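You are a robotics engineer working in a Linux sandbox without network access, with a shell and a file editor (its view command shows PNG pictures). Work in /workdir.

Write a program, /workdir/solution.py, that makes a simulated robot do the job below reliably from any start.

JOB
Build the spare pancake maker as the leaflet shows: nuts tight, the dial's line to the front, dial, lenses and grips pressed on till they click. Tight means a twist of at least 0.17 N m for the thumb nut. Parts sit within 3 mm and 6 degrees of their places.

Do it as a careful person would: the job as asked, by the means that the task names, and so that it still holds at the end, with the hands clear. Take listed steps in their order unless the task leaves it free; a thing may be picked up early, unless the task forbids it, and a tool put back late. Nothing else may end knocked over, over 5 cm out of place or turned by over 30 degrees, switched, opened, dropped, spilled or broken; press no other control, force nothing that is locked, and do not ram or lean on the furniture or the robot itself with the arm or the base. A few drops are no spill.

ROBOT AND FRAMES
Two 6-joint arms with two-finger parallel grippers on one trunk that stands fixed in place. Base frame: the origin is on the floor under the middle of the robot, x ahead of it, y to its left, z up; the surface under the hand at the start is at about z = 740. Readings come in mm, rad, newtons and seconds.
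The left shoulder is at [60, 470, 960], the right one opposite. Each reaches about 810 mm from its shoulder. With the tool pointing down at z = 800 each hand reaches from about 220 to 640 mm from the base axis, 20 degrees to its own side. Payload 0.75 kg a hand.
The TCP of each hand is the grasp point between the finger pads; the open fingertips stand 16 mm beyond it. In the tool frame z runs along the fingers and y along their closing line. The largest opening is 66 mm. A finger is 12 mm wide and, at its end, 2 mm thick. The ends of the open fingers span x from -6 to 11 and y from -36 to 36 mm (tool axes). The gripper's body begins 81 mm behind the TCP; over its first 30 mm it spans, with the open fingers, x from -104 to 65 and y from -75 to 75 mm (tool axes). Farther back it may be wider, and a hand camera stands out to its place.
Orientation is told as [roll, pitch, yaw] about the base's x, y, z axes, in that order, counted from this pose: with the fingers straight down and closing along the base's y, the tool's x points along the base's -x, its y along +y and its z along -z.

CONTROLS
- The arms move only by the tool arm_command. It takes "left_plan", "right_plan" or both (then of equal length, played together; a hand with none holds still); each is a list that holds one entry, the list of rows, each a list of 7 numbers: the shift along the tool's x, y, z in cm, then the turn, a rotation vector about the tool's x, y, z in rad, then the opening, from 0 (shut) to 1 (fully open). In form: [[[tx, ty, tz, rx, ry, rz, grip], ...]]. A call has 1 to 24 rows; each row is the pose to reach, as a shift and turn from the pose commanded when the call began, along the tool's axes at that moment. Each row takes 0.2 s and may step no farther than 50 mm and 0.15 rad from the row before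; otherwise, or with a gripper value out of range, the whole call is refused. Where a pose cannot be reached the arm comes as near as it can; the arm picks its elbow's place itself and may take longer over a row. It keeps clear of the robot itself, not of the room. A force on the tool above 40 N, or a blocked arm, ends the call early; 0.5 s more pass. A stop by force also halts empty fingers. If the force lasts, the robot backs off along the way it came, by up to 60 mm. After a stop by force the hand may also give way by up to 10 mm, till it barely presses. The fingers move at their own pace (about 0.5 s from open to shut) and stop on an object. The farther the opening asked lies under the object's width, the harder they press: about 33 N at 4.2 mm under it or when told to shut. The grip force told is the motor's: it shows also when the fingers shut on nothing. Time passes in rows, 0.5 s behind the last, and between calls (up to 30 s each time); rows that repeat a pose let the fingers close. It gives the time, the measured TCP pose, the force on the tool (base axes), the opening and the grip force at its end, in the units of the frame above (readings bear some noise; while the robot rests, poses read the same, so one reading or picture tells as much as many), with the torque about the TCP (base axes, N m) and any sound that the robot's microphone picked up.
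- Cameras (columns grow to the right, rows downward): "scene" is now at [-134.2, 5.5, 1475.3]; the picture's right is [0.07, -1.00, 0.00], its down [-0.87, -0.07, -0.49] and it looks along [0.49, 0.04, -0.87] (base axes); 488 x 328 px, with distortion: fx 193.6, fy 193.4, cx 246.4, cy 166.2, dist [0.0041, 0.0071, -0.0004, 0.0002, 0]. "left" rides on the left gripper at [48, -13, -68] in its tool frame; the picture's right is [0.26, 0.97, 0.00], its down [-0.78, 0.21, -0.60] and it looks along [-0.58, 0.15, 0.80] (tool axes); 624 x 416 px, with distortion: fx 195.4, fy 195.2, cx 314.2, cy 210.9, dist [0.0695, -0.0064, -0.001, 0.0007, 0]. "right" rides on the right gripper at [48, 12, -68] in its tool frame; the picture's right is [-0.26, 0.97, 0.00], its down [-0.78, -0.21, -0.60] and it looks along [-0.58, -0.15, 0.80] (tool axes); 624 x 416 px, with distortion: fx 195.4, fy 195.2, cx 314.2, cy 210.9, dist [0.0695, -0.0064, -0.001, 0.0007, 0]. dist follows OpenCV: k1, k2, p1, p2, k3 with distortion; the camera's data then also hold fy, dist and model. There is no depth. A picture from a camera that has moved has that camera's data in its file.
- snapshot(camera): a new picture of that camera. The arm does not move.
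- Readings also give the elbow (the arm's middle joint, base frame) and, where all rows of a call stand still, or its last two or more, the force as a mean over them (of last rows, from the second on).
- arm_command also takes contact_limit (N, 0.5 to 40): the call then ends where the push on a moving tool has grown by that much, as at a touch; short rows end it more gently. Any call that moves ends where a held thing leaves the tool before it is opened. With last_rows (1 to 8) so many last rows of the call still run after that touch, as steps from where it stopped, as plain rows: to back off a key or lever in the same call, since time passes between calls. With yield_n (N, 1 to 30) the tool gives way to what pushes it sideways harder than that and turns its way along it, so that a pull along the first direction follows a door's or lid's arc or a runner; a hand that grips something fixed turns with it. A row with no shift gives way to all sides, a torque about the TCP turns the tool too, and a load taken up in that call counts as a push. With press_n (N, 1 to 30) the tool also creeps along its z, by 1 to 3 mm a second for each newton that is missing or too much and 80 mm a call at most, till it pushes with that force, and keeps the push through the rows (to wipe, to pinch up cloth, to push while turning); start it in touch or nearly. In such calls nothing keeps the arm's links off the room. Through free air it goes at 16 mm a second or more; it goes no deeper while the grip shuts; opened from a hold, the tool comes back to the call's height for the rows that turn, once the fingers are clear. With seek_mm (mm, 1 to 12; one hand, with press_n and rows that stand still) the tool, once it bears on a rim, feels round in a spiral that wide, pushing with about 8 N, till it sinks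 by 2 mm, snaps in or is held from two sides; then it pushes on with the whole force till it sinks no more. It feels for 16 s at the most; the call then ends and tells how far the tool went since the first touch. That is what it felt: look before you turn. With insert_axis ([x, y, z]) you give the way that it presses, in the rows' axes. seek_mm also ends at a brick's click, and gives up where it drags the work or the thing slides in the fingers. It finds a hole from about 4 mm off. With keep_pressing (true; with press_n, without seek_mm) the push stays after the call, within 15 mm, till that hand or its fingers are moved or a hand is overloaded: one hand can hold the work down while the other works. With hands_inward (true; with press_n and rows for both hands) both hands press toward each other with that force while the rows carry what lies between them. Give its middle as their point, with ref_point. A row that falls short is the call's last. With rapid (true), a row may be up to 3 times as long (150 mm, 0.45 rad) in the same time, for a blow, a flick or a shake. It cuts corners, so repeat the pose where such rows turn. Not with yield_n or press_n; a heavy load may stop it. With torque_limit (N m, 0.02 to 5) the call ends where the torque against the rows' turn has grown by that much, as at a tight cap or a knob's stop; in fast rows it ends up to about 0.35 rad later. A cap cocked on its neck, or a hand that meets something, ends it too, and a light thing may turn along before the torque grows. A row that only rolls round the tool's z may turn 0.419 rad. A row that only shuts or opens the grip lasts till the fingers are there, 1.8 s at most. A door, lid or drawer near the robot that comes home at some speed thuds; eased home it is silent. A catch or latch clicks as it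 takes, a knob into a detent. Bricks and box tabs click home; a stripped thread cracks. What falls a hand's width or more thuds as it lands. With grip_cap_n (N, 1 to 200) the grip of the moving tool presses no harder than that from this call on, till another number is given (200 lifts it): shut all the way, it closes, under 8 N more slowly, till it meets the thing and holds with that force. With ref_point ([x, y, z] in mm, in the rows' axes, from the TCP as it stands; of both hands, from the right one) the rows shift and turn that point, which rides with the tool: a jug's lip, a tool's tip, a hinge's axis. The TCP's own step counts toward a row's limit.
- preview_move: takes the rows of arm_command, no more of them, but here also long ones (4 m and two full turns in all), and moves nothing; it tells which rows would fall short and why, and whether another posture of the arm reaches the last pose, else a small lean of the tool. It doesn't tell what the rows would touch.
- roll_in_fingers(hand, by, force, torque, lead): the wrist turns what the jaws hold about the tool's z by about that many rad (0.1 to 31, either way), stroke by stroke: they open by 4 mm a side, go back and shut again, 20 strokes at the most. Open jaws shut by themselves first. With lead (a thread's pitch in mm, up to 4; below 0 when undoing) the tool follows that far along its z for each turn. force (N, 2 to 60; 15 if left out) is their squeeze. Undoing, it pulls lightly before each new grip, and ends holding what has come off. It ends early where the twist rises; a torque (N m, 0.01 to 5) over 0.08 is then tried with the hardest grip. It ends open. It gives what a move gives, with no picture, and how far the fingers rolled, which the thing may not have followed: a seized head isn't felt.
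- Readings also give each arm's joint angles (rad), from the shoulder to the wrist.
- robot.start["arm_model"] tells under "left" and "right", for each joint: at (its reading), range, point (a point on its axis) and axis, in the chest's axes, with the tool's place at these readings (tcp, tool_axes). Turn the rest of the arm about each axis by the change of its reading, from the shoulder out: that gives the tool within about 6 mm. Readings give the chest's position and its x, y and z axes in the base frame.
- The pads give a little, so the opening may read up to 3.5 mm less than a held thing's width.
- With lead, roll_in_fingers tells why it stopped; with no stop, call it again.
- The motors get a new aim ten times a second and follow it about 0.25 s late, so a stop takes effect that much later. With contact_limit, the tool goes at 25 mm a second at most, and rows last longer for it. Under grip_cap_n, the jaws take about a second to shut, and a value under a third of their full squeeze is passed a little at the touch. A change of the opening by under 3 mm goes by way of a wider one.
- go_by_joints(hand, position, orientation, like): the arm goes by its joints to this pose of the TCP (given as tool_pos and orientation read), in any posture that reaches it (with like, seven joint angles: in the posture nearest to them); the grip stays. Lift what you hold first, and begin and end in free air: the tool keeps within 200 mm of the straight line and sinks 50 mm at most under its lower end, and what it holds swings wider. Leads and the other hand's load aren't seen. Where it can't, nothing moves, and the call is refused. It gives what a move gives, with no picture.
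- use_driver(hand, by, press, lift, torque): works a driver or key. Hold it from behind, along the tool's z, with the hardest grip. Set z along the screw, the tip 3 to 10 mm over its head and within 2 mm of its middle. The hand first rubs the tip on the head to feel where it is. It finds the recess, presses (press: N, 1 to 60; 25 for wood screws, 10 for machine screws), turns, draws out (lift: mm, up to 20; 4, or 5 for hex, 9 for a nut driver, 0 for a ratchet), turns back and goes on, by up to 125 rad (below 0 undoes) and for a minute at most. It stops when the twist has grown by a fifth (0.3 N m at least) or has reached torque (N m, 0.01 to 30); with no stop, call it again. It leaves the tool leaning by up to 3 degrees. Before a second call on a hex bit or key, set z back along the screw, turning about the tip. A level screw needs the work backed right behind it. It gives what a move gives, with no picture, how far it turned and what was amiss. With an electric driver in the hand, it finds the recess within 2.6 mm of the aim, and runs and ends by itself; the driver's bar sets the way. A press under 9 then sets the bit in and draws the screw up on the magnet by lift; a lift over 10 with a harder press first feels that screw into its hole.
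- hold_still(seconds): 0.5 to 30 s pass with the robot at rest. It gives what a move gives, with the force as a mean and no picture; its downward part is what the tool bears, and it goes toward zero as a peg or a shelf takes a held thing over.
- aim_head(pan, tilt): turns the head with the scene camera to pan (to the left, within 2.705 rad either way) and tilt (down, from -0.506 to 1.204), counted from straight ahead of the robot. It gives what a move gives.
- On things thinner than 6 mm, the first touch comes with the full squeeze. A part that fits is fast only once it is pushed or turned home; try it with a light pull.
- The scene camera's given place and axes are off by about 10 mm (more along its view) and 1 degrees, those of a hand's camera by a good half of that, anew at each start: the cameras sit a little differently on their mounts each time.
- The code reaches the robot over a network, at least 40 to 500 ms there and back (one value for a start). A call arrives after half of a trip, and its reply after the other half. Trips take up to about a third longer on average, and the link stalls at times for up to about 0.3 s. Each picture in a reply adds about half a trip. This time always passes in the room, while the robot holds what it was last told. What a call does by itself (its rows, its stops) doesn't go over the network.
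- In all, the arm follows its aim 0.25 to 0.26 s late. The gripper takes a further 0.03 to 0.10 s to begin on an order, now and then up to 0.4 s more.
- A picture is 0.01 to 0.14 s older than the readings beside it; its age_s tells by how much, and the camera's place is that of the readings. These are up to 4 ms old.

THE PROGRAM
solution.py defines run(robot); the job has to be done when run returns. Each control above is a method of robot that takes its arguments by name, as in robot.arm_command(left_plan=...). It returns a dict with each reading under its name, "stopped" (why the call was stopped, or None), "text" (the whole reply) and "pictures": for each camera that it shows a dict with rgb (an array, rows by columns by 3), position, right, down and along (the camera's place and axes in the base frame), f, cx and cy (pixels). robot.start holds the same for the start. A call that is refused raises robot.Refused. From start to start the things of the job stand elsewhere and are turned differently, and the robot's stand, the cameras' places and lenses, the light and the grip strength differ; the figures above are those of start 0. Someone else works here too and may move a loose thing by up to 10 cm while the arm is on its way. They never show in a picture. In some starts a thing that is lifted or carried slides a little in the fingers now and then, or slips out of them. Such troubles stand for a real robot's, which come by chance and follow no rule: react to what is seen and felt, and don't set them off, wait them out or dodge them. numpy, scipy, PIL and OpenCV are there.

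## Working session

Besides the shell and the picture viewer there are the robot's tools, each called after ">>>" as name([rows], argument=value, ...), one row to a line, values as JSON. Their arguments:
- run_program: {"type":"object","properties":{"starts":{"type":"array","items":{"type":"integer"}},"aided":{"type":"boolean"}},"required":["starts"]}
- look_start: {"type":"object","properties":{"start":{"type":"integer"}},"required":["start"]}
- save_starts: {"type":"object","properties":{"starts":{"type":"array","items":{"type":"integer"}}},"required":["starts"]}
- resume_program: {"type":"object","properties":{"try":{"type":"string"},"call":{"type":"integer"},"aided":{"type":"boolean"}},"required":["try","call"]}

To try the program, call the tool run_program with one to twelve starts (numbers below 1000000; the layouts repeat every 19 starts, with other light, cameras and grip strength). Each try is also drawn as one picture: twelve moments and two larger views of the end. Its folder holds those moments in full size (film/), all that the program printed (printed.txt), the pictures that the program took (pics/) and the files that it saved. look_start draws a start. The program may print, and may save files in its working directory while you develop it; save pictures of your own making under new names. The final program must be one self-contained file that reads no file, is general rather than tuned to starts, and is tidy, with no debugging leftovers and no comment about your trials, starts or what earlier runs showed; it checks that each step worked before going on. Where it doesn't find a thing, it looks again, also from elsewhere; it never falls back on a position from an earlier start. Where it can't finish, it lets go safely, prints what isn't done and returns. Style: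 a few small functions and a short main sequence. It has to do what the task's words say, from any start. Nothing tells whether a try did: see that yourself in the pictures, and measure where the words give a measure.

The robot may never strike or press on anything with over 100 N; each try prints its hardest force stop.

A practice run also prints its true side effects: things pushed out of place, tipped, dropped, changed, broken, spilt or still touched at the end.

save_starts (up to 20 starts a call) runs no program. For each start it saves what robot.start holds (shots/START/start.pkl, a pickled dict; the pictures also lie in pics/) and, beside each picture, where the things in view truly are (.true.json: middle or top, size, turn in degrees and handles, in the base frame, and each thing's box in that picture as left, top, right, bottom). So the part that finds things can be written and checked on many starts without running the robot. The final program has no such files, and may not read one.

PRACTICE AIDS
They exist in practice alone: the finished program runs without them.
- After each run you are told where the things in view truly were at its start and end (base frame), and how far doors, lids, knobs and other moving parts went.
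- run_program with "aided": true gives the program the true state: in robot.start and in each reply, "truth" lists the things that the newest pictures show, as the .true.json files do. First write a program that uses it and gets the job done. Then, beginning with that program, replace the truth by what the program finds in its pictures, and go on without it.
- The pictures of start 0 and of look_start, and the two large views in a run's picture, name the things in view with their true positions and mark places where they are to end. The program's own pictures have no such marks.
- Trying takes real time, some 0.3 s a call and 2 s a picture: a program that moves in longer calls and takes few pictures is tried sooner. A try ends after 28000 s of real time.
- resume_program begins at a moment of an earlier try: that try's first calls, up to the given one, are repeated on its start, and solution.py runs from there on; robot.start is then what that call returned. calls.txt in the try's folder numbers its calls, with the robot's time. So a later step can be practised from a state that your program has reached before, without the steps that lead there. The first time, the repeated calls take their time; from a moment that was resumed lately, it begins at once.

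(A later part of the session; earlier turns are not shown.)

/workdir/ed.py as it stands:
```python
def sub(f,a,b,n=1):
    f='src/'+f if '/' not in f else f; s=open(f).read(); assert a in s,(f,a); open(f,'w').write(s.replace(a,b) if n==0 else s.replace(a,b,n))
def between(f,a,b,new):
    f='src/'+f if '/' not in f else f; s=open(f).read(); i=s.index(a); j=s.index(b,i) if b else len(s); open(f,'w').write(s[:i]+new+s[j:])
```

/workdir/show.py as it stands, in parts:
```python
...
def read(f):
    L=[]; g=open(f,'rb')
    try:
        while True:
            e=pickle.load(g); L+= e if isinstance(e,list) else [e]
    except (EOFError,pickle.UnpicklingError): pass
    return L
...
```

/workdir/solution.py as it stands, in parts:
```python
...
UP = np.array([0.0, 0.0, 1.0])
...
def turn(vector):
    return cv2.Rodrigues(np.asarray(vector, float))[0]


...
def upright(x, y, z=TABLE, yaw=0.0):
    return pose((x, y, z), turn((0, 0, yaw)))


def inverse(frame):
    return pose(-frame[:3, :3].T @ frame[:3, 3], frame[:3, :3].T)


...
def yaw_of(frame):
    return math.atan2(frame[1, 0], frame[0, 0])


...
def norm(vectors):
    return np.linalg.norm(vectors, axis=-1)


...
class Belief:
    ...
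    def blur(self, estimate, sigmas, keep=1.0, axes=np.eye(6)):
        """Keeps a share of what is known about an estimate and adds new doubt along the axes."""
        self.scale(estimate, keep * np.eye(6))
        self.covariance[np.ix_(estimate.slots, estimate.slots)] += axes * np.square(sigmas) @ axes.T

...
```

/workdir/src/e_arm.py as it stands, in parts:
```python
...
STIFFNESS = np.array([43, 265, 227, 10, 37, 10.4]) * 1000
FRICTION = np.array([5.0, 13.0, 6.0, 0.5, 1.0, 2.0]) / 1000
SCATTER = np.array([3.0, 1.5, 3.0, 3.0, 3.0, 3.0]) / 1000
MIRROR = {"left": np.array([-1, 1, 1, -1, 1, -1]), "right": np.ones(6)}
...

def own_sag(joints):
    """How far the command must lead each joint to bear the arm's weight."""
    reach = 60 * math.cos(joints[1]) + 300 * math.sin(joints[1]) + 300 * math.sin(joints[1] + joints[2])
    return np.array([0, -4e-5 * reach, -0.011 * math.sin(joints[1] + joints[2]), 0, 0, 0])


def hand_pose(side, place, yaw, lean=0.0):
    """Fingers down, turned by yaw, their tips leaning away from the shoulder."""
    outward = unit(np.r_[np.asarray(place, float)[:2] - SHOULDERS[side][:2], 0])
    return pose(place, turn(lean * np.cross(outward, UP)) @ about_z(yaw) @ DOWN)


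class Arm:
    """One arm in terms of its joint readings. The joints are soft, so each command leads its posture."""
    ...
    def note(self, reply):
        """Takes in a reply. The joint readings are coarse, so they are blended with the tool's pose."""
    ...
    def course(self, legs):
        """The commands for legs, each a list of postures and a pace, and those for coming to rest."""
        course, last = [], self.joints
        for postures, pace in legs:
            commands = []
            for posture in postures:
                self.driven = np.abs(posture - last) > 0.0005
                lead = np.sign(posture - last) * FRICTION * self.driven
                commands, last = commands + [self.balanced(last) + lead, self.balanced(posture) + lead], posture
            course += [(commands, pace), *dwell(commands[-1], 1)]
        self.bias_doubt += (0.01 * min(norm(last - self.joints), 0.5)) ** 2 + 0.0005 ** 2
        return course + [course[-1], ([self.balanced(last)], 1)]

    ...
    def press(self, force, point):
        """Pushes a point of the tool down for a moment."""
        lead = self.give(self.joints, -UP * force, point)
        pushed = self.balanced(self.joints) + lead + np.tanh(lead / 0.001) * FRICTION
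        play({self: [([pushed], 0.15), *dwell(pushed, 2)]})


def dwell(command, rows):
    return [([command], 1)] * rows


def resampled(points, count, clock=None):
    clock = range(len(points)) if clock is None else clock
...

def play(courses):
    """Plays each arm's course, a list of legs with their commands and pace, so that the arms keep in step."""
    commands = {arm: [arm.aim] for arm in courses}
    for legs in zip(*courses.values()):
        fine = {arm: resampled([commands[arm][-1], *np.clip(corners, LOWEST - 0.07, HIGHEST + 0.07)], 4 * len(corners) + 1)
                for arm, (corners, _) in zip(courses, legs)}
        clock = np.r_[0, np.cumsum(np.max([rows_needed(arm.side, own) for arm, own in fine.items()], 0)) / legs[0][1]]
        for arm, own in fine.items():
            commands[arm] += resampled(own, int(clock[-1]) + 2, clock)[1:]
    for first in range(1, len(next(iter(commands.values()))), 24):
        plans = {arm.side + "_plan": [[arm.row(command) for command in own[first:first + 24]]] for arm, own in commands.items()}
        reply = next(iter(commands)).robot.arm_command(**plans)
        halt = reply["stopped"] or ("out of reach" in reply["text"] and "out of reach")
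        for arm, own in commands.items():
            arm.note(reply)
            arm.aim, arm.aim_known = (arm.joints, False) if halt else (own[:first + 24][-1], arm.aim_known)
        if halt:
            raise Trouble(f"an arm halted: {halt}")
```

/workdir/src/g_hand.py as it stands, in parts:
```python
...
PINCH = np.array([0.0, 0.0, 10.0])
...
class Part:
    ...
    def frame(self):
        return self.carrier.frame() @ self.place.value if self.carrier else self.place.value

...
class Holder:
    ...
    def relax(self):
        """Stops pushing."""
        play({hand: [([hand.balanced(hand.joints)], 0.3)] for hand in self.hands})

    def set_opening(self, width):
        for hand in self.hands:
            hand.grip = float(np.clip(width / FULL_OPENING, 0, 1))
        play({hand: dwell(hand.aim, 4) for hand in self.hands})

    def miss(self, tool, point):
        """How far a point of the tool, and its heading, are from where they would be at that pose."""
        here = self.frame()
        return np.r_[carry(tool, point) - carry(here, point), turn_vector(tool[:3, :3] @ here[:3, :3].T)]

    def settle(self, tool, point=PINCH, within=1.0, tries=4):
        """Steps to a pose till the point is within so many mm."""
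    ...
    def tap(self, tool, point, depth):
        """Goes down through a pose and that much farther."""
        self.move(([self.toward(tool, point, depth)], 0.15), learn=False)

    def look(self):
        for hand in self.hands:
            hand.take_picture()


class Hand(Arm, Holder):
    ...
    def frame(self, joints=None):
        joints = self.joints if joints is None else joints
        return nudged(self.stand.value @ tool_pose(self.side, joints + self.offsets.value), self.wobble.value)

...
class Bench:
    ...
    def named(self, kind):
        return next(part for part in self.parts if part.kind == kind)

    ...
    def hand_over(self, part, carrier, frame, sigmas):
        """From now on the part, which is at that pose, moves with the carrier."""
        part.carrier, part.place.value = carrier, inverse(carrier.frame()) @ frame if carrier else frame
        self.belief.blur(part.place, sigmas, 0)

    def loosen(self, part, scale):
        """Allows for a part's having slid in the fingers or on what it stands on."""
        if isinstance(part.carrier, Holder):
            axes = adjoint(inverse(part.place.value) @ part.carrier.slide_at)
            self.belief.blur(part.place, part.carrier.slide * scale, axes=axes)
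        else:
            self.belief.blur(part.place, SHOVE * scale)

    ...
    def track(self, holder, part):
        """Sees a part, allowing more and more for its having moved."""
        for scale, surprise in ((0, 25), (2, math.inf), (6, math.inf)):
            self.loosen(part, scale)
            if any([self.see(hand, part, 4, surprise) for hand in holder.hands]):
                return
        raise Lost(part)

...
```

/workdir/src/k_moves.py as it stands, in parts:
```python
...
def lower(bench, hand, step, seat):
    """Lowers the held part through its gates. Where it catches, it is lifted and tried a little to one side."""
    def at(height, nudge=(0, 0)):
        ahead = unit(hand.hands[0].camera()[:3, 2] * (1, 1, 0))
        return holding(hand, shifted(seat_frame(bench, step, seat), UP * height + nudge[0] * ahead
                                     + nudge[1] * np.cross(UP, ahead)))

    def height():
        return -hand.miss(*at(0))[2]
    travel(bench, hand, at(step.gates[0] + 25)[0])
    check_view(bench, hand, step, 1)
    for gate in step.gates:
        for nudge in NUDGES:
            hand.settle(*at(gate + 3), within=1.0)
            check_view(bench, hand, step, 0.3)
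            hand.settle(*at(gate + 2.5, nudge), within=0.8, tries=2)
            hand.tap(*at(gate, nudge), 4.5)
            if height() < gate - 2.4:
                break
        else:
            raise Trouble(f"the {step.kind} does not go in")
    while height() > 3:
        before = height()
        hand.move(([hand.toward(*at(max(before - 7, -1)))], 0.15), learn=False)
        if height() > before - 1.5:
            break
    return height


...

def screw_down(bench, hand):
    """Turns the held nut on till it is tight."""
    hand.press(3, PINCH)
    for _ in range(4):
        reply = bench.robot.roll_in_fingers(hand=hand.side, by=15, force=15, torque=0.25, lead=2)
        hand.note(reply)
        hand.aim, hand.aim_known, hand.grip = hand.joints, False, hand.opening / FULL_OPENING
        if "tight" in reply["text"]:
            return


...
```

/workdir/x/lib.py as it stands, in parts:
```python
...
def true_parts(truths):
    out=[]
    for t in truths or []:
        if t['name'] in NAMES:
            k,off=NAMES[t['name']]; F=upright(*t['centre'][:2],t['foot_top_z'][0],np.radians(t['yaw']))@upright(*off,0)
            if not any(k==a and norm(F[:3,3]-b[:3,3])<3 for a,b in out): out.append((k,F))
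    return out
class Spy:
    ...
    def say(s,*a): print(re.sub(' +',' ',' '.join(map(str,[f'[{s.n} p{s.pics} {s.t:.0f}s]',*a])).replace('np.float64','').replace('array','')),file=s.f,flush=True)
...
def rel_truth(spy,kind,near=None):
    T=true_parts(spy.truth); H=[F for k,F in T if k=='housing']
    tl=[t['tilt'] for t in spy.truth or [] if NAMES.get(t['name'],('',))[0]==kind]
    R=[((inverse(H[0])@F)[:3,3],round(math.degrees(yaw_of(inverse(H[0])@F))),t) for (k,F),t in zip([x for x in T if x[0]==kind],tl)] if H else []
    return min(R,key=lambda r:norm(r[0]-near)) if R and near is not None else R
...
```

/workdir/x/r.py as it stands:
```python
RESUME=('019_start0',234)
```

```bash
cd /workdir && cat t44.py; cat tr.sh; ls runs/022*; grep -n "nut" runs/022_start0*/trace.txt | cut -c1-260 | head -50; tail -5 runs/022_start0*/printed.txt
```

```text
from show import *
np.set_printoptions(precision=1,suppress=True,linewidth=200)
rows=[]
for f in sorted(glob.glob('runs/01[89]*/log.pkl')+glob.glob('runs/02*/log.pkl')):
  L=read(f)
  for h in ('left','right'):
    M=[e for e in L if e['tag']=='move' and e['h']==h and not e.get('pair') and e['learn']]
    G=[]
    for e in M:
        if G and np.abs(G[-1][0]['goal']-e['goal'])[:5].max()<0.13 and G[-1][0]['held']==e['held']: G[-1].append(e)
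        else: G.append([e])
    for g in G:
        q=g[0]['goal']; reach=60*math.cos(q[1])+300*math.sin(q[1])+300*math.sin(q[1]+q[2])
        for j in (0,1,2):
            U={1:[],-1:[]}
            for e in g:
                w=(e['goal']-e['q'])[j]
                if 0.0005<abs(w)<0.15 and abs(e['after'][j]-e['q'][j])>0.002 and (e['after'][j]-e['q'][j])*w>0: U[int(np.sign(w))].append(((e['goal']-e['after']+e['bias'])[j]+np.sign(w)*FRICTION[j])*1000)
            if U[1] and U[-1]: rows.append((j,reach,(np.mean(U[1])-np.mean(U[-1]))/2,(np.mean(U[1])+np.mean(U[-1]))/2,min(len(U[1]),len(U[-1])),f[5:17]+h[0]))
for j in (0,1,2):
    print('joint',j+1)
    for r in sorted([r for r in rows if r[0]==j],key=lambda r:r[1]): print(f'  {r[1]:.0f} F={r[2]:.1f} b={r[3]:.1f} n={r[4]} {r[5]}',end=';')
    print()
#!/bin/bash
# usage: tr.sh RUN [START] : short trace
for d in runs/$1_start${2:-*}; do echo "--- $d"; grep -E "FINAL|TROUBLE|== |dragged|END|Error|  < |\] < " $d/trace.txt | cut -c1-${W:-200}; done
calls.txt
ck234.pkl
ck271.pkl
ck294.pkl
ck339.pkl
ck367.pkl
ck398.pkl
ck427.pkl
film
film.png
log.pkl
pics
printed.txt
solution.py
trace.txt
2:[234 p56 0s] == relay ('nut', 'left', 3.6, ([329.9, 129.2, 740.1]), '->', ([465., 200., 740.]), 'lean', 0)
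5:[237 p57 423s] see nut ok q=0.82 n=80 chi=3 [ 3.6 -2. 0.1] [-0. -0. 0.]
7:[239 p58 424s] see nut ok q=0.78 n=80 chi=1 [ 0.6 -0.3 -0.5] [ 0. 0. -0.]
11:[243 p59 430s] see nut ok q=0.89 n=47 chi=1 [ 0.4 -0.4 -0.2] [ 0.3 0.2 -0. ]
14:[245 p60 435s] see nut ok q=0.93 n=47 chi=0 [ 0.2 -0.1 -0.3] [-0.1 -0.2 -0. ]
18:[251 p61 443s] see nut ok q=0.69 n=80 chi=0 [0.1 0.1 0.5] [-0. -0. -0.1]
89:[339 p79 601s] #### CALL 339 step 12 nut
90:[339 p79 601s] == fit_part ('nut', 'right', 1.6, ([ 449.6, -187.5, 739.7]), '->', ([-76.4, -76.4, 47. ]), 'lean', 0)
94:[343 p80 612s] see nut ok q=0.63 n=80 chi=0 [0. 0.5 0.6] [ 0. 0. -0.2]
96:[346 p81 616s] see nut ok q=0.58 n=80 chi=0 [0. 0.3 0.3] [-0. 0. 0.]
100:[351 p82 622s] see nut ok q=0.85 n=48 chi=2 [ 0.4 0.1 -0.6] [-0.8 0.9 -0. ]
105:[353 p83 627s] see nut ok q=0.85 n=48 chi=0 [-0.2 -0.2 0.5] [-0.1 0.2 0. ]
110:[356 p84 631s] see nut ok q=0.91 n=48 chi=0 [0.1 0. 0. ] [-0. -0. -0.]
115:[361 p85 638s] nut truth (([-76.1, -77.2, 53. ]), -70, 0) [([457.0, 193.0, 747.0], [740.0, 755.0], 111.0), ([280.0, -49.0, 800.0], [793.0, 808.0], -58.0)] [290.5 -42.2 813.7] [61.7 35.2 86.6 0.2 58.9 6.9]
139:stopped: the arm has no room for the strokes {'stopped': 'the arm has no room for the strokes', 't': 664.9, 'fingers rolled': 2.496, 'strokes': 5, 'truth': [{'name': 'pancake maker housing', 'centre': [345.0, 11.0, 769.0], 'size': [191.0, 254.0, 58.0], 'ya
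143:[367 p86 671s] see nut ok q=0.64 n=80 chi=8 [-1.3 -1.6 1.5] [ 1. -0.6 0. ]
144:[367 p86 671s] FINAL nut [-1.2 -1.4 1.6] [ 0.9 -0.5 0. ] truth (([-76.1, -77.2, 52. ]), 149, 0) wall 598 cpu 22
145:[367 p86 671s] #### CALL 367 step 13 nut
146:[367 p86 671s] == fit_part ('nut', 'left', 1.6, ([466.2, 200.1, 740. ]), '->', ([76.4, 76.4, 47. ]), 'lean', 0)
150:[371 p87 682s] see nut ok q=0.70 n=80 chi=0 [0.8 0.6 0.4] [ 0. -0. -0.1]
152:[374 p88 685s] see nut ok q=0.71 n=80 chi=0 [ 0.8 -0. 0.1] [ 0. 0. -0.]
156:[379 p89 692s] see nut ok q=0.93 n=48 chi=0 [0.2 0. 0.1] [-0. -0.2 -0. ]
161:[382 p90 699s] see nut ok q=0.87 n=48 chi=0 [0. 0. 0.1] [-0. -0.3 0. ]
166:[384 p91 701s] see nut ok q=0.90 n=48 chi=0 [-0.1 0. 0.1] [ 0.1 0.1 -0. ]
171:[390 p92 709s] nut truth (([76.2, 76.5, 53. ]), 8, 0) [([397.0, 133.0, 800.0], [793.0, 808.0], 20.0), ([280.0, -49.0, 800.0], [792.0, 807.0], 161.0)] [404.5 140. 815.7] [-44.8 34.9 86.8 -1.3 58.4 77.2]
196:strokes: 4 {'stopped': None, 't': 779.5, 'fingers rolled': 3.334, 'strokes': 4, 'truth': [{'name': 'pancake maker housing', 'centre': [345.0, 8.0, 769.0], 'size': [191.0, 254.0, 58.0], 'yaw': 11.0, 'tilt': 0, 'foot_top_z': [740.0, 798.0]}, {'name': 'thermo
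197:[392 p93 780s] nut truth (([-75.9, -76.3, 52. ]), 149, 0) [([399.0, 129.0, 800.0], [792.0, 807.0], 179.0), ([279.0, -50.0, 800.0], [792.0, 807.0], 160.0)] [406.1 137.6 810.6] [-45.1 36.2 85.4 -0.2 59.5 142.7]
223:stopped: the grip shut on nothing {'stopped': 'the grip shut on nothing', 't': 826.9, 'fingers rolled': 0.0, 'strokes': 0, 'truth': [{'name': 'pancake maker housing', 'centre': [345.0, 8.0, 769.0], 'size': [191.0, 254.0, 58.0], 'yaw': 11.0, 'tilt': 0, 'foo
227:[398 p94 832s] see nut NO q=0.68 n=81 chi=33 [ 3.3 -1.8 5.9] [ 0.9 1. -0.1]
228:[398 p94 832s] see nut ok q=0.66 n=81 chi=10 [ 4.3 -2.2 3.9] [0.1 0.4 0. ]
229:[398 p94 832s] FINAL nut [ 4.3 -2.2 3. ] [-0.1 0.4 0. ] truth (([77.1, 76.3, 52. ]), -169, 0) wall 905 cpu 24
The pancake maker is built.
```

```bash
cd /workdir && cp -r src src_old7 && cat > p1.py <<'EOF'
from ed import *
sub('e_arm.py','FRICTION = np.array([5.0, 13.0, 6.0, 0.5, 1.0, 2.0]) / 1000\n','')
between('e_arm.py','def own_sag(joints):','def hand_pose(','''def wrist_reach(joints):
    return 60 * math.cos(joints[1]) + 300 * math.sin(joints[1]) + 300 * math.sin(joints[1] + joints[2])


def own_sag(joints):
    """How far the command must lead each joint to bear the arm's weight."""
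    return np.array([0, -4e-5 * wrist_reach(joints), -0.011 * math.sin(joints[1] + joints[2]), 0, 0, 0])


def friction(joints):
    """How far the command must lead each joint to move it."""
    return np.array([5.0, 3.5 + 0.019 * wrist_reach(joints), 6.0, 0.5, 1.0, 2.0]) / 1000


''')
sub('e_arm.py','np.sign(posture - last) * FRICTION','np.sign(posture - last) * friction(posture)')
sub('e_arm.py','np.tanh(lead / 0.001) * FRICTION','np.tanh(lead / 0.001) * friction(self.joints)')
sub('e_arm.py','''*dwell(pushed, 2)]})
''','''*dwell(pushed, 2)]})

    def roll(self, angle):
        """Turns the last joint alone, by less than half a turn. Returns the twist that holds it back, in N m."""
        rolled = self.aim + (0, 0, 0, 0, 0, angle)
        play({self: [([rolled], 2.9), *dwell(rolled, 2)]})
        return (self.aim - self.joints)[5] * STIFFNESS[5] / 1000
''')
sub('e_arm.py','def play(courses):','def play(courses, **options):')
sub('e_arm.py','arm_command(**plans)','arm_command(**plans, **options)')
sub('g_hand.py','def set_opening(self, width):','def set_opening(self, width, **options):')
sub('g_hand.py','dwell(hand.aim, 4) for hand in self.hands})','dwell(hand.aim, 4) for hand in self.hands}, **options)')
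sub('k_moves.py','''            hand.tap(*at(gate, nudge), 4.5)
            if height() < gate - 2.4:
                break
''','''            if passes(gate, nudge, 4.5) or passes(gate, nudge, 8):
                break
''')
sub('k_moves.py','''        return -hand.miss(*at(0))[2]
''','''        return -hand.miss(*at(0))[2]

    def passes(gate, nudge, depth):
        hand.tap(*at(gate, nudge), depth)
        return height() < gate - 2.4
''')
sub('k_moves.py','def screw_down(bench, hand):','def screw_down(bench, hand, step):')
sub('k_moves.py','screw_down(bench, hand)\n','screw_down(bench, hand, step)\n')
EOF
python p1.py && cat ed.py && cat > x/e9.py <<'EOF'
def tweak(spy,G):
    rec=G['recover']; n=[0]
    def rec3(b,t):
        raise SystemError('too many troubles')
    G['recover']=rec3
    G['FIRST']=6
    R=[None]; note=Arm.note
    def note2(a,r): R[0]=r; note(a,r)
    Arm.note=note2
    count=[0]
    def screw(bench,hand,step):
        count[0]+=1; nut=hand.held; housing=bench.named('housing'); S=hand.side
        def roll(a,tag):
            p0=hand.frame()[:3,3]; t=hand.roll(a); r=R[0]
            spy.say('    roll',tag,f'{a:.2f} q6={hand.joints[5]:.2f} twist={t:.3f}',r[S+'_wrist_torque'],r[S+'_ft_force'],r[S+'_opening'],r[S+'_grip_force'],'d',hand.frame()[:3,3]-p0,(hand.aim-hand.joints)*1000); return t
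        def truth(tag):
            T=[F for k,F in true_parts(spy.truth) if k=='housing']
            spy.say(tag,rel_truth(spy,'nut',step.seat[:3,3]),'est',nut.place.value[:3,3],'housing',T and (T[0][:3,3],round(math.degrees(yaw_of(T[0])))),housing.frame()[:3,3],round(math.degrees(yaw_of(housing.frame())),1))
        hand.press(3,PINCH)
        F=inverse(housing.frame())@nut.frame()
        bench.hand_over(nut,housing,housing.frame()@upright(*step.seat[:2,3],F[2,3]),(0.5,0.5,1.5,0.01,0.01,0.02)); hand.held=None
        hand.relax()
        def regrip():
            hand.set_opening(42)
            for k in (2,1): roll((-2.75-hand.aim[5])/k,'back')
            for k in range(2):
                hand.look(); bench.loosen(housing,0.5); bench.belief.blur(nut.place,(0,0,1-k,0,0,0)); bench.track(hand,housing); bench.track(hand,nut); truth('nut')
                tool=hand_pose(S,nut.frame()[:3,3]+UP*23.5,yaw_of(hand.frame())+math.pi)
                far=norm(hand.miss(tool,PINCH)[:3]); hand.settle(tool,within=1.0)
                if far<2.5: break
        twist=0
        for stroke in range(9):
            if stroke: regrip()
            hand.set_opening(0,grip_cap_n=10 if count[0]==1 else 14)
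            while hand.aim[5]<2.7 and twist<0.12:
                twist=roll(min(1.4,2.75-hand.aim[5]),'light')
            if twist>=0.12: break
        for k in range(3):
            if hand.aim[5]<2.4: roll(0.3,'slip')
        hand.look(); truth('after light')
        regrip()
        hand.set_opening(0,grip_cap_n=200)
        for goal in ((0.34,) if count[0]==1 else (0.34,0.6)):
            for k in range(30):
                twist=roll(0.015 if k<8 else 0.06,'firm')
                if twist>goal: break
            hand.look(); truth('after firm')
        roll(-(hand.aim-hand.joints)[5],'ease')
    G['screw_down']=screw
EOF
./build.sh x/lib.py x/e9.py x/r.py && python -c "
import ast;ast.parse(open('solution.py').read())" && grep -n FRICTION solution.py
```

```text
def sub(f,a,b,n=1):
    f='src/'+f if '/' not in f else f; s=open(f).read(); assert a in s,(f,a); open(f,'w').write(s.replace(a,b) if n==0 else s.replace(a,b,n))
def between(f,a,b,new):
    f='src/'+f if '/' not in f else f; s=open(f).read(); i=s.index(a); j=s.index(b,i) if b else len(s); open(f,'w').write(s[:i]+new+s[j:])
1206:FRICTION_SPREADS = {"housing": (-20j, 85), "plate": (0j, 80)}
1221:    first, (centre, spread) = complex(*carry(part.frame(), pivot)[:2]), FRICTION_SPREADS[part.kind]
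```

>>> resume_program(try="019_start0", call=234, aided=true)

```text
start 0: the program ran to its end; ended at 1091 s after 433 calls; force stops 0; side effects: none; picture: runs/023_start0/film.png
truly, at the start (base frame, mm): pancake maker housing middle [508.0, -20.0, 769.0], turned -80.0 degrees; thermostat middle [377.0, 190.0, 760.0], turned -145.0 degrees; heat fuse middle [557.0, 317.0, 748.0], turned -18.0 degrees; control cover middle [313.0, 360.0, 758.0], turned 109.0 degrees; heat shield middle [543.0, 201.0, 752.0], turned -102.0 degrees; insulator middle [464.0, -252.0, 753.0], turned 27.0 degrees; insulator middle [383.0, -213.0, 753.0], turned 105.0 degrees; insulator middle [309.0, -55.0, 753.0], turned 167.0 degrees; heating element middle [467.0, 440.0, 764.0], turned -107.0 degrees; hot plate middle [634.0, -365.0, 755.0], turned 96.0 degrees; heat dial middle [318.0, 266.0, 748.0], turned -73.0 degrees; red lens middle [422.0, 257.0, 748.0], turned -8.0 degrees; green lens middle [303.0, 167.0, 748.0], turned -110.0 degrees; thumb nut middle [322.0, 124.0, 747.0], turned 114.0 degrees; handle grip middle [404.0, -276.0, 757.0], turned -100.0 degrees; thumb nut middle [438.0, -196.0, 747.0], turned -64.0 degrees
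truly, at the end (base frame, mm): pancake maker housing middle [344.0, 24.0, 769.0], turned 21.0 degrees; thermostat middle [377.0, 190.0, 760.0], turned -145.0 degrees; heat fuse middle [557.0, 317.0, 748.0], turned -18.0 degrees; control cover middle [313.0, 360.0, 758.0], turned 109.0 degrees; hot plate middle [332.0, 54.0, 797.0], turned 22.0 degrees; heat dial middle [318.0, 266.0, 748.0], turned -73.0 degrees; red lens middle [422.0, 257.0, 748.0], turned -8.0 degrees; green lens middle [303.0, 167.0, 748.0], turned -110.0 degrees; thumb nut middle [376.0, 153.0, 795.0], turned -118.0 degrees; handle grip middle [227.0, 12.0, 804.0], turned -95.0 degrees; thumb nut middle [289.0, -45.0, 800.0], turned 100.0 degrees; handle grip middle [437.0, 96.0, 804.0], turned 133.0 degrees; element rest middle [479.0, 436.0, 750.0], turned -107.0 degrees
The pancake maker is built.
```

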